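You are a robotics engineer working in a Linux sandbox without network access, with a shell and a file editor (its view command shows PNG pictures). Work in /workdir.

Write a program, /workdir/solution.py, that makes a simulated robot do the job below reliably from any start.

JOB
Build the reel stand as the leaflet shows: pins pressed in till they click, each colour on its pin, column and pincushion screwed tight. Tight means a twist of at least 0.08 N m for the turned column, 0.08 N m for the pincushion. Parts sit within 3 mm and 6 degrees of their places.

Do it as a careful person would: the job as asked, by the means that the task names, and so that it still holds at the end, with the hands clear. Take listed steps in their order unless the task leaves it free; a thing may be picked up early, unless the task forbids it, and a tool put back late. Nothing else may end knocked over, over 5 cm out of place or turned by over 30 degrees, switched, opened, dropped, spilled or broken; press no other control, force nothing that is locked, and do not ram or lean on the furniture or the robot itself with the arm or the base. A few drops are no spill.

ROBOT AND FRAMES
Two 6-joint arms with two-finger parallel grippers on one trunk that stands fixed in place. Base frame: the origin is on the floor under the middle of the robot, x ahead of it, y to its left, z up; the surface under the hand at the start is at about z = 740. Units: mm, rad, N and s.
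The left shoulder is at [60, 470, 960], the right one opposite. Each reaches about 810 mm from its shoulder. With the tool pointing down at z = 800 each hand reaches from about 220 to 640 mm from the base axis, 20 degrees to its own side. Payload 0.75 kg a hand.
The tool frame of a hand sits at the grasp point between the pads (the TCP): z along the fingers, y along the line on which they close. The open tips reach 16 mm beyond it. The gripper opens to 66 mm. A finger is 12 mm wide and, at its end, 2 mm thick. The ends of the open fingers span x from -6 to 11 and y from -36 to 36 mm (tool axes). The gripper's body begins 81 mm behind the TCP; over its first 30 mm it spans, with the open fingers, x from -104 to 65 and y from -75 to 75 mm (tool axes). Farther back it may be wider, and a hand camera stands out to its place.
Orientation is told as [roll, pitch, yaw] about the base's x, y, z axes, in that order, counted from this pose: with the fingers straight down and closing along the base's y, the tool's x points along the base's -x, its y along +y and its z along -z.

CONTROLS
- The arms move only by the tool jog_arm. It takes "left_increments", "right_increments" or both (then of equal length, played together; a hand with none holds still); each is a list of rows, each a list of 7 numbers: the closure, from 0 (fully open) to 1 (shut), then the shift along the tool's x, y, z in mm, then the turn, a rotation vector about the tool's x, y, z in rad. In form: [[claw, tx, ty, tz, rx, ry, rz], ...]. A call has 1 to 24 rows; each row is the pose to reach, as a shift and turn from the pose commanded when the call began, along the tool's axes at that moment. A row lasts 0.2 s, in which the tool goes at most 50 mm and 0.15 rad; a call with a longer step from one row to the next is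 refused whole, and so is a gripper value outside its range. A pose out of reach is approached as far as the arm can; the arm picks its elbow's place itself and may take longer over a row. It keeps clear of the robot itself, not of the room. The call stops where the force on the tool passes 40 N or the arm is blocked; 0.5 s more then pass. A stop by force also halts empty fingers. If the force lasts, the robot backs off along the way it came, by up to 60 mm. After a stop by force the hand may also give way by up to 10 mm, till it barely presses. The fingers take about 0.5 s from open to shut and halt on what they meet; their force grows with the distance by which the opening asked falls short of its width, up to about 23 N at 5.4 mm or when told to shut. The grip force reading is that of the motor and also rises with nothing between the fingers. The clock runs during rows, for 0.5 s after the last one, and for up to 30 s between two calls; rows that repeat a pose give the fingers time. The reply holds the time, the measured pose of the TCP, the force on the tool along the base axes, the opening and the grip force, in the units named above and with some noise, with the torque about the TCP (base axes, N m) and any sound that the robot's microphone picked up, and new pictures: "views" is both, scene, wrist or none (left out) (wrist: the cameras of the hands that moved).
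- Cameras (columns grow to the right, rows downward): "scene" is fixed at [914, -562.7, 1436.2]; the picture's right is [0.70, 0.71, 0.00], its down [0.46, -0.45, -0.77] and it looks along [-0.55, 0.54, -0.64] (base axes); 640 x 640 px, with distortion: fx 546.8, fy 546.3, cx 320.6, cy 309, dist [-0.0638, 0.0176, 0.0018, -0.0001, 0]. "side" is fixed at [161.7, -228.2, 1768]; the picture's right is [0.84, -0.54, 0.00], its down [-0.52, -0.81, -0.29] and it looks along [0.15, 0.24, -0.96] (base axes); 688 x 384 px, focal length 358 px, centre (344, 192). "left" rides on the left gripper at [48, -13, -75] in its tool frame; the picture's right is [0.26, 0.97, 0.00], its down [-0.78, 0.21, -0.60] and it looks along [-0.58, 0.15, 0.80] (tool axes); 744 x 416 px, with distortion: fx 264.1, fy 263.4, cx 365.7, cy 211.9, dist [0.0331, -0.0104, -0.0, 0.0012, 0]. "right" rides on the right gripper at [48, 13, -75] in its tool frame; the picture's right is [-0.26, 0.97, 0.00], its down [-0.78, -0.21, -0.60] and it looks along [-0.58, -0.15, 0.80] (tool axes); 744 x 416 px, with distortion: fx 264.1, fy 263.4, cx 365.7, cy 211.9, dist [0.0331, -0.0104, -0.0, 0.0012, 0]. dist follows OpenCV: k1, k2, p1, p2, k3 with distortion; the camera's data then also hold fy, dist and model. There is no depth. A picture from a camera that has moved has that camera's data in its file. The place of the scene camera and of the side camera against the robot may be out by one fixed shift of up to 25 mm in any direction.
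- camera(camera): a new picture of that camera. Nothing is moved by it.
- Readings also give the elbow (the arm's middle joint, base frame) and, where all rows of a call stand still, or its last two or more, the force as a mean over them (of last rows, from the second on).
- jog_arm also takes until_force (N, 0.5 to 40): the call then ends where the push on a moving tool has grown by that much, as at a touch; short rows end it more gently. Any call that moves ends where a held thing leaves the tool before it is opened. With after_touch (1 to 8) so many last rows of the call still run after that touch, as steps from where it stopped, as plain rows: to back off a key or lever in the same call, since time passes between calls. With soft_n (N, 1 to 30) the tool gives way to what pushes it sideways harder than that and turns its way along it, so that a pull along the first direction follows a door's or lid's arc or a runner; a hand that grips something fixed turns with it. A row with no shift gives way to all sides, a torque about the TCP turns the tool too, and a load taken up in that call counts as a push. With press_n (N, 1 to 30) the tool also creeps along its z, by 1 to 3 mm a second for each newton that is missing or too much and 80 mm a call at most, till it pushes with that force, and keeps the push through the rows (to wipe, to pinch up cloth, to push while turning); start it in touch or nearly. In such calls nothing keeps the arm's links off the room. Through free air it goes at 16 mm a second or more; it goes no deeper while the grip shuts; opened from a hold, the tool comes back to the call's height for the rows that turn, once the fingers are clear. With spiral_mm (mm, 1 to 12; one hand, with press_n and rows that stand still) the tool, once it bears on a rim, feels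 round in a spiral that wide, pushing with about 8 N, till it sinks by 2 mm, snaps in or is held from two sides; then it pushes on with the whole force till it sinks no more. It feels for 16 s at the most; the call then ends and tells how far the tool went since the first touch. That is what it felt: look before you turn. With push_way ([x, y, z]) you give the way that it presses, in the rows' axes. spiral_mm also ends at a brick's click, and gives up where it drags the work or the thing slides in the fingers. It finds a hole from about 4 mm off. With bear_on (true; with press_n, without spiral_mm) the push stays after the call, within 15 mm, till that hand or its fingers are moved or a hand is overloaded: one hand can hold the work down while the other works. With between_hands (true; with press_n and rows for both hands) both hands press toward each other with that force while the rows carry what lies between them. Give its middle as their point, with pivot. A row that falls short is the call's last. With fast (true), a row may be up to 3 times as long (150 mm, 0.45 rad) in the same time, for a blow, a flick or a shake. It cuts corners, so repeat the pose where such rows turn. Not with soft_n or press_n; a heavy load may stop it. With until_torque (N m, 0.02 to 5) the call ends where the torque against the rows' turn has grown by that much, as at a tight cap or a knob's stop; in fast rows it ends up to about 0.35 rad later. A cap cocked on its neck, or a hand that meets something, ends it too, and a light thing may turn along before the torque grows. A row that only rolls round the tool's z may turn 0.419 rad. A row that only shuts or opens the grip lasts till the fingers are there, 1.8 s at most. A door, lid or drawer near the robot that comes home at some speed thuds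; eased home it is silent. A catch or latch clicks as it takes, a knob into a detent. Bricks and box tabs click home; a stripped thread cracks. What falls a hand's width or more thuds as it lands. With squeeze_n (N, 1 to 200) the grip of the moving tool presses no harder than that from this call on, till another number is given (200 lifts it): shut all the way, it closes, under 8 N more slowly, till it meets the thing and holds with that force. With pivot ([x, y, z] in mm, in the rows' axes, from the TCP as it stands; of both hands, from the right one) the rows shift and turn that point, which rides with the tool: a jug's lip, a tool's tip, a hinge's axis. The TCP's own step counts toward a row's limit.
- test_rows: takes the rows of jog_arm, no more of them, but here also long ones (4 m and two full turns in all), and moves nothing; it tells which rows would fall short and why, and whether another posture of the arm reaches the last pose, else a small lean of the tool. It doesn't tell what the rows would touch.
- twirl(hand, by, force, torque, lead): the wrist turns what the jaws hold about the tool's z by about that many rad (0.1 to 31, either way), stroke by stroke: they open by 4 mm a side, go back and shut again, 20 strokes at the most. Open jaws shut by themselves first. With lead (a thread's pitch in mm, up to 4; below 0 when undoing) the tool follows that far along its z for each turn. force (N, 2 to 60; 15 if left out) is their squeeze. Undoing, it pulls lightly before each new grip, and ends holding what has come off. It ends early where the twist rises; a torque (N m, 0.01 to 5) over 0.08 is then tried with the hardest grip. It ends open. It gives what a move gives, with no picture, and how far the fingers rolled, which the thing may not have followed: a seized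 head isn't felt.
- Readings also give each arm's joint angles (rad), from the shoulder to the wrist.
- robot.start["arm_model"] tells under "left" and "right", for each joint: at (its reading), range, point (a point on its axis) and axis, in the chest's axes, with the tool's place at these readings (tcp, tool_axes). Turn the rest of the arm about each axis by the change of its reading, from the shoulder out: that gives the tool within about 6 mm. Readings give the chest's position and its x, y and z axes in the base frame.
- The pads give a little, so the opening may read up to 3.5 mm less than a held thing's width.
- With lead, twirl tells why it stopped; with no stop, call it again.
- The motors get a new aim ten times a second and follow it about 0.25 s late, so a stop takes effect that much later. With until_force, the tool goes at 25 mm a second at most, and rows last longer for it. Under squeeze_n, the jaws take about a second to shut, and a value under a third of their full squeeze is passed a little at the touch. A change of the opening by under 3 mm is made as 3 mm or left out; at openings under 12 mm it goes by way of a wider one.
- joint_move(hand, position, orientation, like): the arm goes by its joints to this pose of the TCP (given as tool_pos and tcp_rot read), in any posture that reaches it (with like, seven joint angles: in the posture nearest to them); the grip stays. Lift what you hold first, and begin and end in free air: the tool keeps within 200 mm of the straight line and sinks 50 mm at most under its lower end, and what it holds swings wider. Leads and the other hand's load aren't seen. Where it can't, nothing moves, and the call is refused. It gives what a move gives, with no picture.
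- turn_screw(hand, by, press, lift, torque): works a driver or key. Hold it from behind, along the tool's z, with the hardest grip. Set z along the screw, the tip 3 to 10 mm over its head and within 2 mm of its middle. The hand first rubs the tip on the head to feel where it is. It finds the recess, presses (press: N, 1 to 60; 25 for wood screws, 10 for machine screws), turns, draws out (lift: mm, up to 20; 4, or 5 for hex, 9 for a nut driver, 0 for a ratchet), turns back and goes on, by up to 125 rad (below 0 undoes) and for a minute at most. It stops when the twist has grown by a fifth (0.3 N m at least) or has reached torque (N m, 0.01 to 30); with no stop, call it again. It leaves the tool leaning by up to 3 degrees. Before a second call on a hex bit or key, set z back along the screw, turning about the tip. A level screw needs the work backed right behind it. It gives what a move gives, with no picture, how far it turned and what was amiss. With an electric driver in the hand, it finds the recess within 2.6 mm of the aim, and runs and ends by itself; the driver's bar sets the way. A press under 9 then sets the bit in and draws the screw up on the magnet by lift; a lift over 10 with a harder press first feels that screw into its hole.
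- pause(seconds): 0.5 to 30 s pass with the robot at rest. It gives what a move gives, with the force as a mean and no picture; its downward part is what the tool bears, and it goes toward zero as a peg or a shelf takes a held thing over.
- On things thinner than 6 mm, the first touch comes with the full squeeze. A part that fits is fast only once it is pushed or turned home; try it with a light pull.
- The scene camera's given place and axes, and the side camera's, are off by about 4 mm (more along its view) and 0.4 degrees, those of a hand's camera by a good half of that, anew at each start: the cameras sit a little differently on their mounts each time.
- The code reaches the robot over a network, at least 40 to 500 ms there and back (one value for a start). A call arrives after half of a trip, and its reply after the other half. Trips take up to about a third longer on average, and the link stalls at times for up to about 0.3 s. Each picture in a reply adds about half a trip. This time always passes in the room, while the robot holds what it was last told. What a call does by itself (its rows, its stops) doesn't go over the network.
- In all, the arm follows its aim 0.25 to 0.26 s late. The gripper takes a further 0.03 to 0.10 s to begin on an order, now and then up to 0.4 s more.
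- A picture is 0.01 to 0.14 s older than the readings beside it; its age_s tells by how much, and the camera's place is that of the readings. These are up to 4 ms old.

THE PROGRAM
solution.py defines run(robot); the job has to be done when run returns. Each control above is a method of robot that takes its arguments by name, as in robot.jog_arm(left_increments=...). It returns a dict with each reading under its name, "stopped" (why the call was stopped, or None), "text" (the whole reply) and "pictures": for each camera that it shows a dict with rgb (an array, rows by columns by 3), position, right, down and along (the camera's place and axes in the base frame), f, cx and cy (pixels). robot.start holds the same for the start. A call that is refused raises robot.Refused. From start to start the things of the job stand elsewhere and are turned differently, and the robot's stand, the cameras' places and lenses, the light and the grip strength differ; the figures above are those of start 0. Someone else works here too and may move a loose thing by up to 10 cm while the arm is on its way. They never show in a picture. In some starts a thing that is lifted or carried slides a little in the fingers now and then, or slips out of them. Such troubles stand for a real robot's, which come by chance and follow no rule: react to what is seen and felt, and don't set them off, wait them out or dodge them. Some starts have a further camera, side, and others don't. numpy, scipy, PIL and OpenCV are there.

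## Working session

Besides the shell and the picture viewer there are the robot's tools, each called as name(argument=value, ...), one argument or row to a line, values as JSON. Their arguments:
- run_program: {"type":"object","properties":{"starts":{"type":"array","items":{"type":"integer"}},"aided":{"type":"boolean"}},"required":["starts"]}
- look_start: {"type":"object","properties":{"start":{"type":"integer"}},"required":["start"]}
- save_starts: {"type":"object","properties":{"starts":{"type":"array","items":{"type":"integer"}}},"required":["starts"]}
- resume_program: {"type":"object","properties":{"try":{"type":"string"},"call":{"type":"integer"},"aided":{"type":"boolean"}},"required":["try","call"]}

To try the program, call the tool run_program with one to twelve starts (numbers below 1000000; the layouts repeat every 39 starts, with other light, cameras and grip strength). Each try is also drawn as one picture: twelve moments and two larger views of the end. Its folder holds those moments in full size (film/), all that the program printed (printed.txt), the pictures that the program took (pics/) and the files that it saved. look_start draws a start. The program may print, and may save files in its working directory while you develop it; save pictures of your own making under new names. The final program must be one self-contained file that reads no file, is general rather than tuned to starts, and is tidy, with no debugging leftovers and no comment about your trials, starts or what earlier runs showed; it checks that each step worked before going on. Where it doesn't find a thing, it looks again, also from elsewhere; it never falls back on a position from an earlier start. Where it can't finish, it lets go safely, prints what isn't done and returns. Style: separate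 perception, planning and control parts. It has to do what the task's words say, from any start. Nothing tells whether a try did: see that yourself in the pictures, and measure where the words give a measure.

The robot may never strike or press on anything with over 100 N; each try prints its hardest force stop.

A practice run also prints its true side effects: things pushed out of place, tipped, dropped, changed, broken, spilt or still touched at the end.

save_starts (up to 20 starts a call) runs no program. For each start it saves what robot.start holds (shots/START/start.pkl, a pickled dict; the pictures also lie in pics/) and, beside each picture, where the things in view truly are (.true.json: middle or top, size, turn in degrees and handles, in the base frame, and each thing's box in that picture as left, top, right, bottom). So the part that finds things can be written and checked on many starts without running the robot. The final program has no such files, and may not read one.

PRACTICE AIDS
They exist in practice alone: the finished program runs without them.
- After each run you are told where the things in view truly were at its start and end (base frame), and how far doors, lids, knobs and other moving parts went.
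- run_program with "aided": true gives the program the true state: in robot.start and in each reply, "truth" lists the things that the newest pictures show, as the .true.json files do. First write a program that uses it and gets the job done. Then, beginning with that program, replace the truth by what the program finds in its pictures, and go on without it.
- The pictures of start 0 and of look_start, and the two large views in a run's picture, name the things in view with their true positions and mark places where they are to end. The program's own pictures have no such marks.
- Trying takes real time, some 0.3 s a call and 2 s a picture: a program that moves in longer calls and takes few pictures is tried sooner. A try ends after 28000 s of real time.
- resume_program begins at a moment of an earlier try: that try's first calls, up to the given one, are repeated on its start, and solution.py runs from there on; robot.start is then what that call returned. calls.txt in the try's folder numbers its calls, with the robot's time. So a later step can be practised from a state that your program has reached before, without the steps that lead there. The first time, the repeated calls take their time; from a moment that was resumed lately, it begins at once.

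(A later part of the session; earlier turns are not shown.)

```bash
cd /workdir && wc -l src/*.py dev/hook.py && cat src/a_basics.py src/b_models.py
```

```text
    99 src/a_basics.py
   330 src/b_models.py
   696 src/c_perception.py
   267 src/d_planning.py
   181 src/e_control.py
   438 src/f_job.py
   149 dev/hook.py
  2160 total
"""Builds the reel stand with two arms.

The parts of the program: models (shapes of the parts, the hand and the arm), perception (fits the
models to pictures), planning (grips, routes and paths), control (moves the arms) and the job.

Lengths are in mm. Poses are 4x4 matrices in the board frame: its origin lies on the mat under the
middle of the stand's base, x points away from the robot, y to the robot's left and z up.
"""
import itertools
import re
from collections import namedtuple

import cv2
import numpy as np
from scipy.sparse.csgraph import shortest_path
from scipy.spatial import ConvexHull
from scipy.spatial.transform import Rotation

cv2.setNumThreads(1)
UP = np.array([0., 0., 1.])
EYE = np.eye(3)


class Trouble(Exception):
    """A step did not work out."""


def rot(vector):
    return cv2.Rodrigues(np.asarray(vector, float))[0]


def rotvec(R):
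    return Rotation.from_matrix(R).as_rotvec()


def norm(v):
    return np.linalg.norm(v, axis=-1)


def unit(v):
    return v / np.maximum(norm(v), 1e-12)[..., None]


def skew(v):
    return np.cross(EYE, v)


def pose(R=EYE, p=(0, 0, 0)):
    T = np.eye(4)
    T[:3, :3], T[:3, 3] = R, p
    return T


def shift(x=0., y=0., z=0.):
    return pose(p=(x, y, z))


def spin(angle):
    return pose(rot(UP * angle))


def inv(T):
    return pose(T[:3, :3].T, -T[:3, :3].T @ T[:3, 3])


def carry(T, points):
    return np.asarray(points, float) @ T[:3, :3].T + T[:3, 3]


def nudge(T, twist):
    """T shifted by twist[:3] and turned about its own origin by twist[3:]."""
    return pose(rot(twist[3:]) @ T[:3, :3], T[:3, 3] + twist[:3])


def twist_between(start, end):
    return np.r_[end[:3, 3] - start[:3, 3], rotvec(end[:3, :3] @ start[:3, :3].T)]


def swing(a, b):
    """The least rotation that takes the unit vector a to b."""
    axis = np.cross(a, b)
    return rot(unit(axis) * np.arctan2(norm(axis), a @ b))


def angle_between(a, b):
    return float(np.arctan2(norm(np.cross(a, b)), a @ b))


def wrap(angle):
    return (angle + np.pi) % (2 * np.pi) - np.pi


def spread(shifts, turns, axes=EYE, pivot=(0, 0, 0)):
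    """Covariance of a twist, from its deviations along and about the axes through a pivot."""
    A = np.block([[axes, skew(np.asarray(pivot, float)) @ axes], [np.zeros((3, 3)), axes]])
    A = A * np.r_[np.broadcast_to(shifts, 3), np.broadcast_to(turns, 3)]
    return A @ A.T


# ======================================================================================= MODELS

COLOURS = dict(
    mat=(100, 120, 150), table=(139, 121, 101), room=(130, 130, 135), oak=(119, 88, 70),
    walnut=(84, 63, 54), beech=(135, 116, 92), brass=(145, 120, 54), dark=(29, 16, 10),
    velvet=(90, 46, 65), red=(133, 47, 59), yellow=(162, 142, 66), green=(81, 130, 94),
    blue=(72, 110, 184), pink=(172, 95, 135), purple=(110, 85, 160), orange=(156, 99, 61),
    paper=(200, 207, 230), finger=(24, 24, 26), polished=(100, 80, 34),
    shade=(52, 50, 50), mirror=(-1, -1, -1))


class Lathe:
    """A turned solid. The profile lists (radius, height, colour up to the next point)."""

    def __init__(self, profile, at=(0, 0)):
        self.profile = np.array([point[:2] for point in profile], float)
        self.colours = np.array([COLOURS[point[2]] for point in profile[:-1]], float)
        self.at = np.array([*at, 0.])
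        middle = (self.profile[:, 1].min() + self.profile[:, 1].max()) / 2
        self.centre = self.at + UP * middle
        self.radius = norm(self.profile - [0, middle]).max()
        self.steps = np.diff(self.profile, axis=0)
        self.normals = unit(self.steps[:, ::-1] * [1, -1])
        soft = ((self.normals[1:] * self.normals[:-1]).sum(1) > .8)[:, None]
        blend = unit(self.normals[1:] + self.normals[:-1])
        self.shading = np.array([np.vstack([self.normals[0], np.where(soft, blend, self.normals[1:])]),
                                 np.vstack([np.where(soft, blend, self.normals[:-1]), self.normals[-1]])])

    def cast(self, eye, rays):
        """Distance, normal and colour where each ray first meets the solid."""
        eye = eye - self.at
        (r, z), (dr, dz) = self.profile[:-1].T, self.steps.T
        flat = np.abs(dz) < 1e-6
        slope = dr / np.where(flat, 1, dz)
        r_eye, rise = r + slope * (eye[2] - z), rays[:, 2:]
        a = (rays[:, :2] ** 2).sum(1)[:, None] - (slope * rise) ** 2
        b = (rays[:, :2] @ eye[:2])[:, None] - r_eye * slope * rise
        c = eye[:2] @ eye[:2] - r_eye ** 2
        with np.errstate(invalid='ignore', divide='ignore'):
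            far = np.where(flat, (z - eye[2]) / rise, (-b - np.sign(dz) * np.sqrt(b * b - a * c)) / a)
            r_hit = np.hypot(eye[0] + far * rays[:, :1], eye[1] + far * rays[:, 1:2])
            share = np.where(flat, (r_hit - r) / dr, (eye[2] + far * rise - z) / dz)
            far = np.where((share >= 0) & (share <= 1) & (far > 0), far, np.inf)
        first, far = far.argmin(1), far.min(1)
        share = np.clip(np.nan_to_num(share[np.arange(len(far)), first]), 0, 1)[:, None]
        normal = unit((1 - share) * self.shading[0, first] + share * self.shading[1, first])
        outward = unit(eye[:2] + np.minimum(far, 1e6)[:, None] * rays[:, :2])
        return far, np.c_[outward * normal[:, :1], normal[:, 1]], self.colours[first]

    def edges(self, eye, pitch):
        """Points and tangents along the rims and the outline, about pitch radians apart."""
        pitch *= max(norm(eye - self.centre), 40)
        eye = eye - self.at
        points, tangents = [], []
        for r, z in self.profile[self.profile[:, 0] > 0]:
            n = int(np.clip(2 * np.pi * r / pitch, 10, 90))
            a = (np.arange(n) + .5) * 2 * np.pi / n
            points.append(np.c_[r * np.cos(a), r * np.sin(a), np.full(n, z)])
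            tangents.append(np.c_[-np.sin(a), np.cos(a), np.zeros(n)])
        for (r, z), (dr, dz), (nr, nz) in zip(self.profile, self.steps, self.normals):
            n = int(np.hypot(dr, dz) / pitch + .5)
            grazing = (r - (eye[2] - z) * nz / max(nr, .1)) / (norm(eye[:2]) + 1e-9)
            if nr > .1 and n and abs(grazing) < 1:
                share = (np.arange(n) + .5) / n
                for a in np.arctan2(eye[1], eye[0]) + np.arccos(grazing) * np.array([1, -1]):
                    points.append(np.c_[np.outer(r + share * dr, [np.cos(a), np.sin(a)]), z + share * dz])
                    tangents.append(np.tile([dr * np.cos(a), dr * np.sin(a), dz], (n, 1)))
        return np.vstack(points) + self.at, unit(np.vstack(tangents))

    def skin(self):
        """Points all over the surface."""
        rings = []
        for start, step in zip(self.profile, self.steps):
            for r, z in start + np.outer(np.arange(0, 1, 1 / np.ceil(norm(step) / 7)), step):
                a = np.linspace(0, 2 * np.pi, int(r) + 3, endpoint=False)
                rings.append(np.c_[r * np.cos(a), r * np.sin(a), np.full(len(a), z)])
        return np.vstack(rings) + self.at


class Hull:
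    """A convex solid, given by its corners. A vague one shows no edges to rely on."""

    def __init__(self, corners, colour='dark', vague=False):
        self.corners, self.colour, self.vague = np.array(corners, float), COLOURS[colour], vague
        hull = ConvexHull(self.corners)
        self.planes = np.unique(hull.equations.round(6), axis=0)
        self.centre = (self.corners.min(0) + self.corners.max(0)) / 2
        self.radius = norm(self.corners - self.centre).max()
        self.tops = self.corners[hull.simplices[hull.equations[:, 2] > .3]]
        self.lines = [self.corners[np.delete(face, k)] for i, face in enumerate(hull.simplices)
                      for k, j in enumerate(hull.neighbors[i])
                      if j > i and hull.equations[i, :3] @ hull.equations[j, :3] < .999]

    def cast(self, eye, rays):
        rate = rays @ self.planes[:, :3].T
        with np.errstate(invalid='ignore', divide='ignore'):
            crossing = -(self.planes[:, :3] @ eye + self.planes[:, 3]) / rate
        enter, leave = np.where(rate < 0, crossing, -np.inf), np.where(rate >= 0, crossing, np.inf).min(1)
        far = np.where((enter.max(1) > 0) & (enter.max(1) < leave), enter.max(1), np.inf)
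        return far, self.planes[enter.argmax(1), :3], np.tile(np.array(self.colour, float), (len(rays), 1))

    def edges(self, eye, pitch):
        points, tangents = [np.zeros((0, 3))], [np.zeros((0, 3))]
        for a, b in [] if self.vague else self.lines:
            way = unit(b - a)
            foot = (eye - a) @ way
            off = max(norm(eye - a - foot * way), 40)
            first, last = np.arctan(-foot / off), np.arctan((norm(b - a) - foot) / off)
            n = int((last - first) / pitch + .5)
            along = foot + off * np.tan(first + (last - first) * (np.arange(n) + .5) / max(n, 1))
            points.append(a + along[:, None] * way)
            tangents.append(np.tile(way, (n, 1)))
        return np.vstack(points), np.vstack(tangents)

    def skin(self):
        """Points all over the faces that look upward, as far as they stand above the mat."""
        points = [np.zeros((0, 3))]
        for a, b, c in self.tops:
            for p, q in np.linspace((a, b), (c, c), int(max(norm(c - a), norm(c - b)) / 9) + 2):
                points.append(np.linspace(p, q, int(norm(q - p) / 9) + 2))
        points = np.vstack(points)
        return points[points[:, 2] > 1]

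    def distance(self, points):
        """No more than each point's distance from the solid; below zero inside."""
        return (points @ self.planes[:, :3].T + self.planes[:, 3]).max(-1)


def box(xs, ys, zs, colour='dark', vague=False):
    return Hull(list(itertools.product(xs, ys, zs)), colour, vague)


class Body:
    """A rigid thing: its solids, its pose T (None while not known) and that pose's covariance."""

    def __init__(self, name, solids, T=None):
        self.name, self.solids, self.T, self.cov = name, solids, T, None
        self.skin = np.vstack([solid.skin() for solid in solids])


class Part(Body):
    """A round part. Its origin is the middle of its underside and z is its axis.

    The pads take it at grip_height, where it is grip_width across. A two-way part may go either
    end up; a keyed one has to end at one turn about its axis.
    """

    def __init__(self, name, solids, grip_height, grip_width, two_way=False, keyed=False):
        super().__init__(name, solids)
        self.radius, self.height = solids[0].profile.max(0)
        self.grip_height, self.grip_width, self.two_way, self.keyed = grip_height, grip_width, two_way, keyed
        self.slim, self.can_lie = self.radius < 5, self.height > 2 * self.radius
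        self.shiny, self.last_seen = (solids[0].colours < 0).any(), None

    @property
    def middle(self):
        return carry(self.T, UP * self.height / 2)

    def flipped(self, T):
        return T @ pose(np.diag([-1., 1., -1.]), UP * self.height)


TABLE_TOP = 740.                        # in the robot's base frame
MAT_X, MAT_Y, MAT_THICKNESS = (-204.5, 114.7), (-379.8, 379.8), 6.
BASE_TOP, BOSS_TOP, STUD_TOP, HOLDER_TOP = 15., 24.7, 27.8, 12.
SHOULDER_OF_COLUMN, TIER_TOP, PEG_CIRCLE, HUB_TOP = 76.1, 4.7, 36.8, 37.6
BRASS_PEG_TOP, WOODEN_PEG_TOP = 25.3, 17.1
PIN_SEAT, COLUMN_SEAT, TIER_SEAT = 16.1, 16.2, 92.3      # heights of their undersides once they are home
HOLDERS = [(50, 150 + 55 * k) for k in range(4)]
EASEL_HALF_WIDTH = 212

# The leaflet's plan, as signs of x and y from the middle of the stand.
LARGE_REELS = dict(red=(-1, 1), yellow=(-1, -1), green=(1, 1), blue=(1, -1))
SMALL_REELS = dict(pink=(-1, 1), purple=(-1, -1), orange=(1, -1))
THIMBLE_CORNER = (1, 1)


def socket_at(corner):
    return np.array(corner) * 45.


def peg_at(corner):
    return np.array(corner) * PEG_CIRCLE / np.sqrt(2)


def floor_at(points, border=0.):
    """Height of the stand's base, the mat or the table under the points."""
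    x, y = points[..., 0], points[..., 1]
    on_mat = (x > MAT_X[0] - border) & (x < MAT_X[1] + border) & (np.abs(y) < MAT_Y[1] + border)
    on_base = np.maximum(np.abs(x), np.abs(y)) < 70 + border
    return np.where(on_base, BASE_TOP, np.where(on_mat, 0., -MAT_THICKNESS))


def make_board():
    solids = [box(MAT_X, MAT_Y, (-MAT_THICKNESS, 0), 'mat'),
              box((-250, 520), (-900, 900), (-40, -MAT_THICKNESS), 'table', vague=True)]
    for a, b in LARGE_REELS.values():
        solids += [box((a * 71.1, a * 77.7), (b * 56.8, b * 77.7), (0, 5.8), 'beech'),
                   box((a * 56.8, a * 71.1), (b * 71.1, b * 77.7), (0, 5.8), 'beech')]
    holder = [(9.9, 0, 'beech'), (9.9, HOLDER_TOP, 'beech'), (3.4, HOLDER_TOP, 'dark'), (3.4, .1, 'dark'), (0, .1)]
    return Body('board', solids + [Lathe(holder, at) for at in HOLDERS], pose())


def make_base():
    slab = [(a * r, b * r, z) for a, b in LARGE_REELS.values()
            for r, z in ((69.9, 0), (69.9, BASE_TOP - 1), (69.1, BASE_TOP))]
    stud = [(2.7, BASE_TOP, 'brass'), (2.7, STUD_TOP - .8, 'brass'), (1.9, STUD_TOP, 'brass'), (0, STUD_TOP)]
    boss = [(12.4, BASE_TOP, 'walnut'), (12.4, BOSS_TOP - .4, 'walnut'), (12, BOSS_TOP, 'walnut'),
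            (3.33, BOSS_TOP, 'dark'), (3.33, 16, 'dark'), (0, 16)]
    plate = box((-64, -52), (-22.3, 22.3), (BASE_TOP - 1, BASE_TOP + .05), 'brass')
    bosses = [Lathe(boss, socket_at(corner)) for corner in LARGE_REELS.values()]
    return Body('base', [Hull(slab, 'oak'), plate, Lathe(stud)] + bosses, pose())


def make_easel():
    section = (0, -MAT_THICKNESS), (152, 258), (190, -MAT_THICKNESS)
    corners = [(x, y, z) for y in (-EASEL_HALF_WIDTH, EASEL_HALF_WIDTH) for x, z in section]
    return Body('easel', [Hull(corners, 'paper', vague=True)])


def make_pin(name):
    profile = [(0, 0), (2.3, 0), (3, .7), (3, 53.9), (1.5, 57), (0, 57)]
    return Part(name, [Lathe([(*point, 'polished') for point in profile])], 25, 6)


def make_reel(colour):
    r, h, thread, label_out, label_in, bore, grip = ((16.8, 41.9, 15.7, 14.9, 4.9, 3.4, 31) if colour in LARGE_REELS
                                                     else (11.3, 27.9, 10.2, 9.5, 4.4, 3, 19))
    profile = [(bore, 0, 'beech'), (label_in, 0, colour), (label_out, 0, 'beech'), (r, 0, 'beech'),
               (r, 3.3, 'beech'), (thread, 3.3, colour), (thread, h - 3.3, 'beech'), (r, h - 3.3, 'beech'),
               (r, h, 'beech'), (label_out, h, colour), (label_in, h, 'beech'), (bore, h, 'dark'), (bore, 0)]
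    return Part(colour + ' reel', [Lathe(profile)], grip, 2 * r, two_way=True)


def make_column():
    wood = [(0, 0), (13.9, 0), (13.9, 3), (10.8, 9.5), (10.7, 14.4), (8.5, 19.7), (12.25, 30.2), (12.25, 58), (8.9, 66),
            (12.8, 71.2), (12.8, SHOULDER_OF_COLUMN)]
    rod = [(2.85, SHOULDER_OF_COLUMN, 'brass'), (2.85, 122, 'brass'), (1.85, 123, 'brass'), (0, 123)]
    return Part('column', [Lathe([(*point, 'walnut') for point in wood] + rod)], 52, 24.5)


def make_tier():
    disc = [(0, 0, 'oak'), (51.9, 0, 'oak'), (51.9, TIER_TOP, 'oak'), (10.9, TIER_TOP, 'oak'),
            (10.9, HUB_TOP, 'oak'), (3.45, HUB_TOP, 'dark'), (3.45, 1, 'dark'), (0, 1)]
    brass = [(2.3, TIER_TOP, 'brass'), (2.3, BRASS_PEG_TOP - 1, 'brass'), (1.3, BRASS_PEG_TOP, 'brass'),
             (0, BRASS_PEG_TOP)]
    wooden = [(5.8, TIER_TOP, 'beech'), (5.8, WOODEN_PEG_TOP - .7, 'beech'), (5.1, WOODEN_PEG_TOP, 'beech'),
              (0, WOODEN_PEG_TOP)]
    pegs = [Lathe(brass, peg_at(corner)) for corner in SMALL_REELS.values()] + [Lathe(wooden, peg_at(THIMBLE_CORNER))]
    return Part('upper tier', [Lathe(disc)] + pegs, 26, 22.2, keyed=True)


def make_thimble():
    profile = [(0, 3, 'shade'), (7.3, 3, 'shade'), (7.3, 0, 'mirror'), (9, 0, 'mirror'), (9, 2.1, 'mirror'),
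               (8.2, 2.4, 'mirror'), (6.4, 20.2, 'mirror'), (3.6, 21.5, 'mirror'), (0, 22)]
    return Part('thimble', [Lathe(profile)], 14, 15)


def make_cushion():
    profile = [(0, 0, 'walnut'), (10.5, 0, 'walnut'), (10.5, 12, 'walnut'), (23.7, 12, 'walnut'),
               (23.7, 22.4, 'walnut'), (20.9, 22.4, 'velvet'), (22.1, 27, 'velvet'), (20.3, 30.9, 'velvet'),
               (18, 34.9, 'velvet'), (12.5, 37.4, 'velvet'), (0, 40)]
    return Part('pincushion', [Lathe(profile)], 19.5, 47.4)


# The hand, in the tool frame. A finger's y counts from half the opening.
FULL_OPENING = 66.
PAD = np.array([4., 0., 10.])
DOWN = np.diag([-1., 1., -1.])
FINGER_TIP = [(-1.3, 0, 15.8), (10.5, 0, 16.2), (-1.3, 2.3, 15.5), (8.7, 2.4, 15.5),
              (-24.3, 6.4, -48.4), (-24.3, 27, -46), (21, 27, -46), (22, 6.4, -48)]
FINGER_KNUCKLE = [(16.3 + 11 * np.cos(a), y, -49.5 + 11 * np.sin(a))
                  for a in np.arange(12) * np.pi / 6 for y in (7, 27)]
FINGER_ROOT = list(itertools.product((-26, 18.3), (7, 28), (-81, -47.5)))
FINGER_LINES = np.array([[(9.48, 4.22, 11.29), (15.26, 16.59, -17.33)],
                         [(-2.66, .37, 11.95), (-23.19, 6.04, -45.2)],
                         [(7.33, .1, 16.22), (.95, -.04, 15.95)]])
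FINGER = Hull(FINGER_TIP), Hull(FINGER_ROOT + list(itertools.product((28,), (7, 28), (-58, -40))))
PALM = (box((-104, 65), (-75, 75), (-111, -81)), box((30, 65), (-35, 35), (-81, -68)),
        Hull(list(itertools.product((-110, 70), (-75, 75), (-111,))) +
             list(itertools.product((-40, 40), (-45, 45), (-235,)))))
PALM_OUTLINE = np.vstack([np.linspace(*line, 4) for hull in PALM for line in hull.lines])


def make_fingers(opening, tool):
    return Body('fingers', [Hull(np.add(corners, (0, opening / 2, 0)) * (1, side, 1), 'finger', vague=True)
                            for corners in (FINGER_TIP, FINGER_KNUCKLE, FINGER_ROOT) for side in (1, -1)], tool)


def camera_mount(side):
    """The hand camera's nominal pose in the tool frame; side is 1 on the right and -1 on the left."""
    axes = [[-.2561 * side, -.7758, -.5767], [.9667, -.2055 * side, -.1528 * side], [0, -.5966, .8026]]
    return pose(Rotation.from_matrix(axes).as_matrix(), (47.72, 12.63 * side, -75.15))


# The arm, from its shoulder: waist, shoulder, elbow, forearm roll, wrist pitch and wrist roll.
UPPER_ARM, FOREARM, HAND_LENGTH = np.array([59.55, 0, 300]), 300., 199.7
ELBOW_STRAIGHT = np.arctan2(UPPER_ARM[0], UPPER_ARM[2])
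FLANGE_TO_TOOL = np.array([[0, 0, 1.], [0, 1, 0], [-1, 0, 0]])


def forward(q):
    """The tool's pose from the shoulder, and the joints' axes and points on them."""
    waist = rot((0, 0, q[0]))
    elbow = waist @ rot((0, q[1], 0)) @ UPPER_ARM
    forearm = waist @ rot((0, q[1] + q[2] - np.pi / 2, 0))
    wrist = elbow + FOREARM * forearm[:, 0]
    hand = forearm @ rot((q[3], 0, 0)) @ rot((0, q[4], 0))
    axes = np.array([UP, waist[:, 1], waist[:, 1], forearm[:, 0], hand[:, 1], hand[:, 0]])
    points = np.array([np.zeros(3), np.zeros(3), elbow, wrist, wrist, wrist])
    return pose(hand @ rot((q[5], 0, 0)) @ FLANGE_TO_TOOL, wrist + HAND_LENGTH * hand[:, 0]), axes, points


def inverse(T):
    """The joints that put the tool at T (one pose or a stack); not numbers where it is out of reach."""
    wrist = T[..., :3, 3] - HAND_LENGTH * T[..., :3, 2]
    upper = norm(UPPER_ARM)
    with np.errstate(invalid='ignore'):
        bend = np.arccos((norm(wrist) ** 2 - upper ** 2 - FOREARM ** 2) / (2 * upper * FOREARM))
    waist = np.arctan2(wrist[..., 1], wrist[..., 0])
    lean = (np.arctan2(norm(wrist[..., :2]), wrist[..., 2]) -
            np.arctan2(FOREARM * np.sin(bend), upper + FOREARM * np.cos(bend)))
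    c, s, cw, sw = np.sin(lean + bend), -np.cos(lean + bend), np.cos(waist), np.sin(waist)
    forearm = np.stack([np.stack([cw * c, sw * c, -s], -1), np.stack([-sw, cw, 0 * cw], -1),
                        np.stack([cw * s, sw * s, c], -1)], -2)
    M = forearm @ T[..., :3, :3] @ FLANGE_TO_TOOL.T
    return np.stack([waist, lean - ELBOW_STRAIGHT, bend + ELBOW_STRAIGHT, np.arctan2(M[..., 1, 0], -M[..., 2, 0]),
                     np.arccos(np.clip(M[..., 0, 0], -1, 1)), np.arctan2(M[..., 0, 1], M[..., 0, 2])], -1)
```

```bash
cd /workdir && sed -n 1,420p src/c_perception.py
```

```text
# =================================================================================== PERCEPTION

OPPONENTS = np.array([[.25, .35, .2], [1., -1., 0], [.5, .5, -1.]], np.float32).T
PROFILE_STEP, PROFILE_HALF = .5, 10     # profiles across an edge: pixels a sample, samples a side
COLOUR_CAP = .33                        # colours farther apart than this are simply different


def hue(rgb):
    """Colour features that change little with the light."""
    logs = np.log(np.maximum(rgb, 0) + 10)
    return np.stack([logs[..., 0] - logs[..., 1], logs[..., 2] - logs[..., 1], .22 * logs[..., 1]], -1)


def tones(rgb):
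    return rgb @ OPPONENTS


def colour_gap(a, b):
    return np.minimum(norm(a - b), COLOUR_CAP)


def mirrored(rays, normals, place):
    """The colours of dull steel at this place: it shows the ceiling or the ground, and is tinted by the ground."""
    level = floor_at(place)
    ground = np.array(COLOURS['oak' if level > 0 else 'table' if level < 0 else 'mat'])
    skyward = .5 + .5 * np.tanh(2.5 * (rays[:, 2:] - 2 * (rays * normals).sum(1)[:, None] * normals[:, 2:]) + .2)
    return skyward * (105 + .5 * ground) + (1 - skyward) * (18 + .62 * ground)


class Picture:
    """An undistorted picture with its camera's pose T; blind marks pixels that show nothing of use."""

    def __init__(self, shot):
        self.f, self.centre = shot['f'], np.array([shot['cx'], shot['cy']])
        self.size = np.array(shot['rgb'].shape[1::-1])
        ideal = np.array([[self.f, 0, shot['cx']], [0, self.f, shot['cy']], [0, 0, 1]])
        lens = ideal.copy()
        lens[1, 1] = shot.get('fy', self.f)
        u, v = cv2.initUndistortRectifyMap(lens, np.array(shot.get('dist', np.zeros(5)), float), None, ideal,
                                           tuple(self.size), cv2.CV_32FC1)
        self.rgb = cv2.remap(shot['rgb'].astype(np.float32), u, v, cv2.INTER_CUBIC, borderMode=cv2.BORDER_REPLICATE)
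        self.blind = (u < 2) | (v < 2) | (u > self.size[0] - 3) | (v > self.size[1] - 3)
        axes = Rotation.from_matrix(np.c_[shot['right'], shot['down'], shot['along']]).as_matrix()
        self.T, self.smooth = pose(axes, shot['position']), self.blurred(.7)

    @property
    def eye(self):
        return self.T[:3, 3]

    def pixels(self, local):
        return local[..., :2] / np.maximum(local[..., 2:], 2) * self.f + self.centre

    def project(self, points):
        return self.pixels(carry(inv(self.T), points))

    def rays(self, uv):
        return unit(np.concatenate([(uv - self.centre) / self.f, np.ones(uv.shape[:-1] + (1,))], -1)) @ self.T[:3, :3].T

    def shows(self, uv, border=3):
        inside = ((uv > border) & (uv < self.size - 1 - border)).all(-1)
        at = np.where(inside[..., None], uv, 0).round().astype(int)
        return inside & ~self.blind[at[..., 1], at[..., 0]]

    def sample(self, uv, image=None):
        uv = uv.astype(np.float32)
        return cv2.remap(self.rgb if image is None else image, uv[..., 0], uv[..., 1], cv2.INTER_LINEAR,
                         borderMode=cv2.BORDER_REPLICATE)

    def grid(self, step, low=(0, 0), high=None):
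        high = self.size if high is None else high
        return np.dstack(np.meshgrid(np.arange(low[0], high[0], step), np.arange(low[1], high[1], step)))

    def render(self, bodies, uv):
        """Depth, index of the body and colour that the models give at these pixels."""
        shape, rays = uv.shape[:-1], self.rays(uv.reshape(-1, 2))
        depth, who = np.full(len(rays), np.inf), np.full(len(rays), -1)
        colour = np.tile(np.array(COLOURS['room'], float), (len(rays), 1))
        for i, body in enumerate(bodies):
            R = body.T[:3, :3]
            eye = (self.eye - body.T[:3, 3]) @ R
            for solid in body.solids:
                to_centre = R @ (solid.centre - eye)
                beyond = to_centre @ to_centre - solid.radius ** 2
                k = np.flatnonzero(rays @ to_centre > (np.sqrt(beyond) if beyond > 0 else -np.inf))
                if len(k):
                    far, normal, paint = solid.cast(eye, rays[k] @ R)
                    nearer = far < depth[k]
                    k, normal, paint = k[nearer], normal[nearer] @ R.T, paint[nearer]
                    colour[k] = paint * (.62 + .38 * np.maximum(normal[:, 2:], -.3))
                    if (paint < 0).any():
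                        colour[k] = np.where(paint < 0, mirrored(rays[k], normal, body.T[:3, 3]), colour[k])
                    depth[k], who[k] = far[nearer], i
        return depth.reshape(shape), who.reshape(shape), colour.reshape(shape + (3,))

    def open_to(self, points, bodies):
        """Which of the points the picture shows with none of the bodies well in front of them."""
        uv = self.project(points)
        return self.shows(uv) & (self.render(bodies, uv)[0] > norm(points - self.eye) - 25)

    def balance(self, bodies):
        """Scales the colours so that the mat and the table come out as in the models."""
        uv = self.grid(9)
        depth, who, colour = self.render(bodies, uv)
        place = self.eye + self.rays(uv) * np.minimum(depth, 1e4)[..., None]
        floor = (who == 0) & self.shows(uv) & (place[..., 0] < 140) & (np.abs(place[..., 1]) < 440)
        mat = floor & (place[..., 2] > -1)
        use = mat if mat.sum() > 60 else floor
        if use.sum() > 20:
            self.rgb *= np.median(colour[use] / np.maximum(self.sample(uv)[use], 1), axis=0).astype(np.float32)
            self.smooth = self.blurred(.7)

    def outline(self, points, margin):
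        """The pixels within margin of the points' convex outline."""
        mask = np.zeros(self.blind.shape, np.uint8)
        cv2.fillConvexPoly(mask, cv2.convexHull(self.project(points).round().astype(np.int32)), 1)
        return cv2.dilate(mask, cv2.getStructuringElement(cv2.MORPH_ELLIPSE, (2 * margin + 1,) * 2)) > 0

    def hide(self, fingers, load=None):
        """Makes the picture blind to the fingers, but not to the top of a slim load between them."""
        hidden = np.any([self.outline(carry(fingers.T, hull.corners), 4) for hull in fingers.solids], axis=0)
        if load and load.slim:
            hidden &= ~self.outline(carry(load.T, load.skin[load.skin[:, 2] > load.height - 1]), 6)
        self.blind |= hidden

    def blurred(self, sigma):
        return tones(cv2.GaussianBlur(self.rgb, (0, 0), sigma))


class Edges:
    """Points on the edges that the wanted bodies should show, each with the colour profile across it."""

    def __init__(self, picture, bodies, wanted=None, pitch=5):
        found = [(np.zeros((0, 3)), np.zeros((0, 3)), np.zeros(0, int))]
        for i, body in enumerate(bodies):
            local = inv(picture.T) @ body.T
            for solid in body.solids if wanted is None or body in wanted else []:
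                centre = carry(local, solid.centre)
                if (np.abs(centre[:2]) - 1.8 * solid.radius < .55 * centre[2] * picture.size / picture.f).all():
                    points, tangents = solid.edges(inv(local)[:3, 3], pitch / picture.f)
                    found.append((carry(local, points), tangents @ local[:3, :3].T, np.full(len(points), i)))
        points, tangents, who = (np.concatenate(column) for column in zip(*found))
        uv = picture.pixels(points)
        across = unit(tangents[:, :2] * points[:, 2:] - points[:, :2] * tangents[:, 2:])[:, ::-1] * [1, -1]
        k = np.flatnonzero((points[:, 2] > 15) & picture.shows(uv, 6))
        depth, _, colour = picture.render(bodies, uv[k, None] + across[k, None] * np.array([[-.2], [.2]]))
        far = norm(points[k])
        k = k[(np.abs(depth.min(1) - far) < .012 * far + 1) & (norm(tones(colour[:, 0] - colour[:, 1])) > 10)]
        self.points, self.who, self.uv, self.across = points[k], who[k], uv[k], across[k]
        at = (np.arange(2 * PROFILE_HALF) - PROFILE_HALF + .5) * PROFILE_STEP
        between = (at[1:] + at[:-1]) / 2
        blur = np.exp(-.5 * ((between[:, None] - between) / 1.3) ** 2) * PROFILE_STEP / (1.3 * np.sqrt(2 * np.pi))
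        colour = picture.render(bodies, self.uv[:, None] + self.across[:, None] * at[:, None])[2]
        self.profile = blur @ np.diff(tones(colour), axis=1)
        self.window = np.exp(-.5 * (between / 2.2) ** 2)

    def search(self, picture, reach):
        """Finds the places across each edge, within reach pixels, that look like its profile."""
        n = int(reach / PROFILE_STEP)
        at = (np.arange(2 * (PROFILE_HALF + n)) - PROFILE_HALF - n + .5) * PROFILE_STEP
        line, along = self.uv[:, None] + self.across[:, None] * at[:, None], self.across[:, None, ::-1] * [-1, 1]
        seen = np.diff(sum(picture.sample(line + k * along, picture.smooth) for k in (-1.3, 0, 1.3)) / 3, axis=1)
        slide = np.lib.stride_tricks.sliding_window_view
        weighted = (self.profile * self.window[:, None]).astype(np.float32)
        cross = np.einsum('ndci,nic->nd', slide(seen, len(self.window), axis=1), weighted)
        expected = (weighted * self.profile).sum((1, 2))[:, None]
        present = slide((seen ** 2).sum(2), len(self.window), axis=1) @ self.window
        score = cross / np.sqrt(expected * (present + .02 * expected + 3) + 1e-9)
        score *= np.minimum(1, (6 * expected / np.maximum(present, 1e-6)) ** .25)
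        a, b, c = score[:, :-2], score[:, 1:-1], score[:, 2:]
        peak = (b > a) & (b >= c) & (b > .45)
        fine = np.where(peak, .5 * (a - c) / np.minimum(a - 2 * b + c, -1e-6), 0)
        self.peak_at, self.peak = (np.arange(1 - n, n) + fine) * PROFILE_STEP, np.where(peak, (b - .45) / .55, 0)
        self.trust = np.clip(np.sqrt(expected[:, 0]) / 7, .15, 1)

    def match(self, offsets, width):
        """For each edge the best place near its offset, and how good it is."""
        merit = self.peak * np.exp(-.5 * ((self.peak_at - offsets[:, None]) / width) ** 2)
        return self.peak_at[np.arange(len(merit)), merit.argmax(1)], merit.max(1)

    def jacobian(self, picture, origin):
        """How far each edge moves across itself for a twist about origin."""
        depth = self.points[:, 2:]
        rate = np.c_[self.across, -(self.across * self.points[:, :2]).sum(1) / depth[:, 0]] * picture.f / depth
        rate = rate @ picture.T[:3, :3].T
        return np.c_[rate, np.cross(carry(picture.T, self.points) - origin, rate)]


Fit = namedtuple('Fit', 'quality camera_cov covs counts qualities')


def fit(picture, bodies, camera_cov=None, free=None, riders=(), wanted=None, reaches=(8, 4, 2.5), holders=None):
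    """Moves the camera and the free bodies (a dict of covariances) till the models' edges lie on the
    picture's. The riders move with the camera, and the bodies in the dict holders with their holders."""
    free, holders = free or {}, holders or {}
    covs = [np.eye(6) * 1e-12 if camera_cov is None else camera_cov] + list(free.values())
    blocks = [slice(6 * i, 6 * i + 6) for i in range(len(covs))]
    prior, moved = np.zeros((6 * len(covs),) * 2), np.zeros(6 * len(covs))
    for block, cov in zip(blocks, covs):
        prior[block, block] = np.linalg.inv(cov)
    groups = [[leader] + [body for body in bodies if leader in (holders.get(body), holders.get(holders.get(body)))]
              for leader in free]
    for reach in reaches:
        edges = Edges(picture, bodies, wanted)
        if not len(edges.uv):
            return Fit(0., covs[0], free, dict.fromkeys(bodies, 0), dict.fromkeys(bodies, 0.))
        edges.search(picture, reach)
        of = {body: edges.who == i for i, body in enumerate(bodies)}
        standing = ~np.isin(edges.who, [bodies.index(body) for body in riders])
        J = np.hstack([-edges.jacobian(picture, picture.eye) * standing[:, None]] +
                      [edges.jacobian(picture, group[0].T[:3, 3]) * sum(of[body] for body in group)[:, None]
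                       for group in groups])
        step = np.zeros(len(moved))
        for width in np.geomspace(reach, max(.9, reach / 5), 8):
            offsets, merit = edges.match(J @ step, width)
            weight = merit * edges.trust / max(1, width / 1.5) ** 2
            information = J.T @ (J * weight[:, None]) + prior
            step = np.linalg.solve(information, J.T @ (weight * offsets) - prior @ moved)
        moved += step
        for block, group in zip(blocks[1:], groups):
            motion = nudge(group[0].T, step[block]) @ inv(group[0].T)
            for body in group:
                body.T = motion @ body.T
        before, picture.T = picture.T, nudge(picture.T, step[:6])
        for body in riders:
            body.T = picture.T @ inv(before) @ body.T
    good = np.clip((edges.match(J @ step, 1.2)[1] - .1) / .4, 0, 1) * edges.trust
    cov, counts = np.linalg.inv(information), {body: edges.trust[k].sum() for body, k in of.items()}
    return Fit(good.sum() / edges.trust.sum(), cov[:6, :6], {body: cov[b, b] for b, body in zip(blocks[1:], free)},
               counts, {body: good[k].sum() / max(counts[body], 1e-9) for body, k in of.items()})


def likely_camera_poses(picture, bodies, span, count=3):
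    """Turns the camera about itself by up to span radians; gives the poses where the edges agree best."""
    edges = Edges(picture, bodies, pitch=9)
    jump = edges.profile.sum(1)
    k = norm(jump) > 15
    if k.sum() < 10:
        return [picture.T]
    points, across, jump, image = edges.points[k], edges.across[k], unit(jump[k]), picture.blurred(2.8)
    angles, turns, scores = np.arange(-span, span + 1e-6, 4 / picture.f), [], []
    for roll in np.linspace(-.6 * span, .6 * span, 9):
        R = Rotation.from_rotvec([(a, b, roll) for a in angles for b in angles]).as_matrix()
        uv = picture.pixels(points @ R.transpose(0, 2, 1))
        seen = picture.sample(uv + 3 * across, image) - picture.sample(uv - 3 * across, image)
        agree = np.maximum((seen * jump).sum(2), 0) ** 2 / ((seen ** 2).sum(2) + 60)
        scores.append((agree * picture.shows(uv)).mean(1))
        turns.append(R)
    turns, scores, poses = np.concatenate(turns), np.concatenate(scores), []
    for _ in range(count):
        best = turns[scores.argmax()]
        poses.append(picture.T @ pose(best.T))
        scores[norm(turns[:, 2] - best[2]) < 12 / picture.f] = 0
    return poses


def orient(picture, bodies, camera_cov, span):
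    """Finds a roughly known camera's pose from the bodies in its picture."""
    results = []
    for T in likely_camera_poses(picture, bodies, span):
        picture.T = T
        results.append((fit(picture, bodies, camera_cov, reaches=(14, 8, 4)).quality, picture.T))
    quality, picture.T = max(results, key=lambda result: result[0])
    return quality


def blueness(picture, points):
    """How blue the picture is at these points, and where it is bright enough to tell."""
    uv = picture.project(points)
    rgb = picture.sample(uv, cv2.GaussianBlur(picture.rgb, (0, 0), 1))
    usable = picture.shows(uv) & (rgb.max(-1) > .45 * np.percentile(picture.rgb.max(2), 80))
    return np.log((rgb[..., 2] + 10) / (rgb[..., 0] + 10)), usable


def plane(xs, ys, z):
    return np.stack(np.broadcast_arrays(xs[:, None], ys, z), -1).astype(float)


def best_placing(votes, points, pattern, size):
    """The pose on the plane of points at which pattern(x, y) agrees best with the votes."""
    cell, results = points[1, 0, 0] - points[0, 0, 0], []
    window = plane(*(np.arange(-(half // cell), half // cell + 1) * cell for half in size), 0)
    for yaw in np.arange(-.26, .261, .02):
        x, y, _ = np.moveaxis(carry(spin(-yaw), window), -1, 0)
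        score = cv2.filter2D(np.float32(votes), -1, pattern(x, y), borderType=cv2.BORDER_CONSTANT)
        results.append((score.max(), shift(*points.reshape(-1, 3)[score.argmax()]) @ spin(yaw)))
    return max(results, key=lambda result: result[0])[1]


def find_mat(picture):
    """The board frame in the robot's base frame, roughly, from the outline of the blue mat."""
    def mat(x, y):
        outside = np.maximum(np.maximum(MAT_X[0] - x, x - MAT_X[1]), np.abs(y) - MAT_Y[1])
        return np.where((outside < 0) & (np.maximum(np.abs(x), np.abs(y)) > 70), 1., -1. * (outside < 35))

    points = plane(np.arange(0, 1000, 5), np.arange(-900, 900, 5), TABLE_TOP + MAT_THICKNESS)
    blue, usable = blueness(picture, points)
    votes = np.clip((blue - np.percentile(blue[usable], (10, 95)).mean()) / .15, -1, 1) * usable
    return best_placing(votes, points, mat, (280, 460))


def find_easel(pictures):
    """The easel's pose, from where the leaflet's white margin meets the table."""
    def foot(x, y):
        return np.sign(x) * (np.abs(x) < 14) * np.where(np.abs(y) < EASEL_HALF_WIDTH, 1., -1. * (x > 0))

    points, votes = plane(np.arange(MAT_X[1] + 6, 400, 3), np.arange(-500, 500, 3), -MAT_THICKNESS), 0
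    for picture in pictures:
        blue, usable = blueness(picture, points)
        votes = votes + np.clip((blue + .1) / .12, -1, 1) * usable
    return shift(z=MAT_THICKNESS) @ best_placing(votes, points, foot, (75, EASEL_HALF_WIDTH + 30))


def find_board(picture, bodies):
    """The board frame in the robot's base frame and how well the bodies fit. Puts the fixed camera's
    picture into the board frame."""
    given = picture.T
    picture.T = inv(find_mat(picture)) @ given
    orient(picture, bodies, spread(15, .02), .03)
    picture.balance(bodies)
    quality = fit(picture, bodies, spread(5, .01)).quality
    T = given @ inv(picture.T)
    return shift(*T[:2, 3], TABLE_TOP + MAT_THICKNESS) @ spin(np.arctan2(T[1, 0], T[0, 0])), quality


def measure_mount(picture, mount, opening):
    """The hand camera's pose in the frame of the fingers, from the fingers' outlines."""
    grey, share = cv2.GaussianBlur(picture.rgb.mean(2), (0, 0), .7), np.linspace(0, 1, 16)[:, None]
    lines = np.array([(a + share * (b - a) + (0, opening / 2, 0)) * (1, side, 1)
                      for side in (1, -1) for a, b in FINGER_LINES])
    cores = np.repeat([(4, side * (opening / 2 + 2), -10) for side in (1, -1)], 3, axis=0)
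    prior, twist = np.linalg.inv(spread(2.2, .002)), np.zeros(6)

    def project(twist, points):
        return picture.pixels(carry(inv(nudge(mount, twist)), points))

    for reach in (22, 14, 8, 5, 3, 2, 2):
        uv = project(twist, lines)
        outward = unit(uv[:, -1] - uv[:, 0])[:, ::-1] * [1, -1]
        outward *= np.sign(((uv.mean(1) - project(twist, cores)) * outward).sum(1))[:, None]
        outward, uv, at = np.repeat(outward, len(share), 0), uv.reshape(-1, 2), np.arange(-reach - 2, reach + 2.1, .5)
        seen = picture.sample(uv[:, None] + outward[:, None] * at[:, None], grey)
        rise = seen[:, 4:-2] - seen[:, 2:-4]
        score = rise * (seen[:, :-6] < .55 * seen[:, 6:]) * (seen[:, :-6] < .45 * np.percentile(grey, 85))
        i, j = np.arange(len(uv)), np.clip(score.argmax(1), 1, rise.shape[1] - 2)
        a, b, c = rise[i, j - 1], rise[i, j], rise[i, j + 1]
        offset = at[3:-3][j] + .5 * np.clip(.5 * (a - c) / np.minimum(a - 2 * b + c, -1e-6), -1, 1)
        weight = (score[i, j] > 4) * picture.shows(uv, 5) / (1 + (3 * offset / reach) ** 2) ** 2
        weight *= np.repeat([1, 1, .3] * 2, len(share))
        J = np.array([((project(twist + 1e-4 * e, lines).reshape(-1, 2) - uv) * outward).sum(1) * 1e4
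                      for e in np.eye(6)]).T
        twist = twist + np.linalg.solve(J.T @ (J * weight[:, None]) + prior, J.T @ (weight * offset) - prior @ twist)
    return nudge(mount, twist), weight.sum() / (4.6 * len(share))


class Calibration:
    """Where an arm's fingers truly are for its joint readings, learnt from its camera's pictures.

    A Kalman filter holds the joints' offsets (6), the shoulder's shift (3), a lasting twist of the
    tool (6) and a twist that holds only near the latest posture (6).
    """
    LASTING = np.r_[[.02] * 3, [.06] * 3, 15, 15, 3, [1] * 3, [.002] * 3]
    LOCAL = np.r_[[.7] * 3, [.004] * 3]

    def __init__(self, shoulder, side):
        self.nominal_shoulder, self.mount, self.last = shoulder, camera_mount(side), None
        self.x, self.cov = np.zeros(21), np.diag(np.r_[self.LASTING, self.LOCAL] ** 2)

    @property
    def shoulder(self):
        return shift(*self.x[6:9]) @ self.nominal_shoulder

    @property
    def tool_twist(self):
        return nudge(pose(), self.x[9:15] + self.x[15:])

    def tool(self, q):
        return self.shoulder @ forward(q + self.x[:6])[0] @ self.tool_twist

    def joints(self, T):
        return inverse(inv(self.shoulder) @ T @ inv(self.tool_twist)) - self.x[:6]

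    def jacobian(self, q, point):
        """The twist about point for each joint's turn."""
        _, axes, points = forward(q + self.x[:6])
        axes = axes @ self.shoulder[:3, :3].T
        return np.c_[np.cross(axes, point - carry(self.shoulder, points)), axes].T

    def _camera(self, q):
        tool = self.tool(q)
        camera, R = tool @ self.mount, tool[:3, :3]
        by_tool = np.block([[R, skew(tool[:3, 3] - camera[:3, 3]) @ R], [np.zeros((3, 3)), R]])
        return camera, np.hstack([self.jacobian(q, camera[:3, 3]), np.eye(6, 3), by_tool, by_tool])

    def predict(self, q):
        """The camera's pose and its covariance."""
        kept = np.ones(21)
        kept[15:] = 0 if self.last is None else .9 * np.exp(-norm(q - self.last) / .6)
        self.x, self.last = self.x * kept, q
        self.cov = self.cov * np.outer(kept, kept) + np.diag(np.r_[self.LASTING ** 2 * 1e-5,
                                                                   self.LOCAL ** 2 * (1 - kept[15:] ** 2)])
        camera, H = self._camera(q)
        return camera, H @ self.cov @ H.T

    def correct(self, q, camera, camera_cov):
        """Takes in the camera's pose as fitted under the predicted covariance."""
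        start = self.x
        for _ in range(3):
            expected, H = self._camera(q)
            S = H @ self.cov @ H.T
            gain = np.linalg.solve(S, H @ self.cov).T
            self.x = start + gain @ (twist_between(expected, camera) + H @ (self.x - start))
        self.cov = self.cov - .95 * gain @ (S - camera_cov) @ gain.T


def likeness(picture, others, part, slack=0.):
    """How much better the picture is explained with the part than without: in pixels, and as a share
    of the most that could be expected. The part may first slide by up to slack mm to where that is
    most. None where it is mostly out of sight."""
    uv, scale = picture.project(carry(part.T, part.skin)), norm(part.middle - picture.eye) / picture.f
    if picture.shows(uv).mean() < .35:
```

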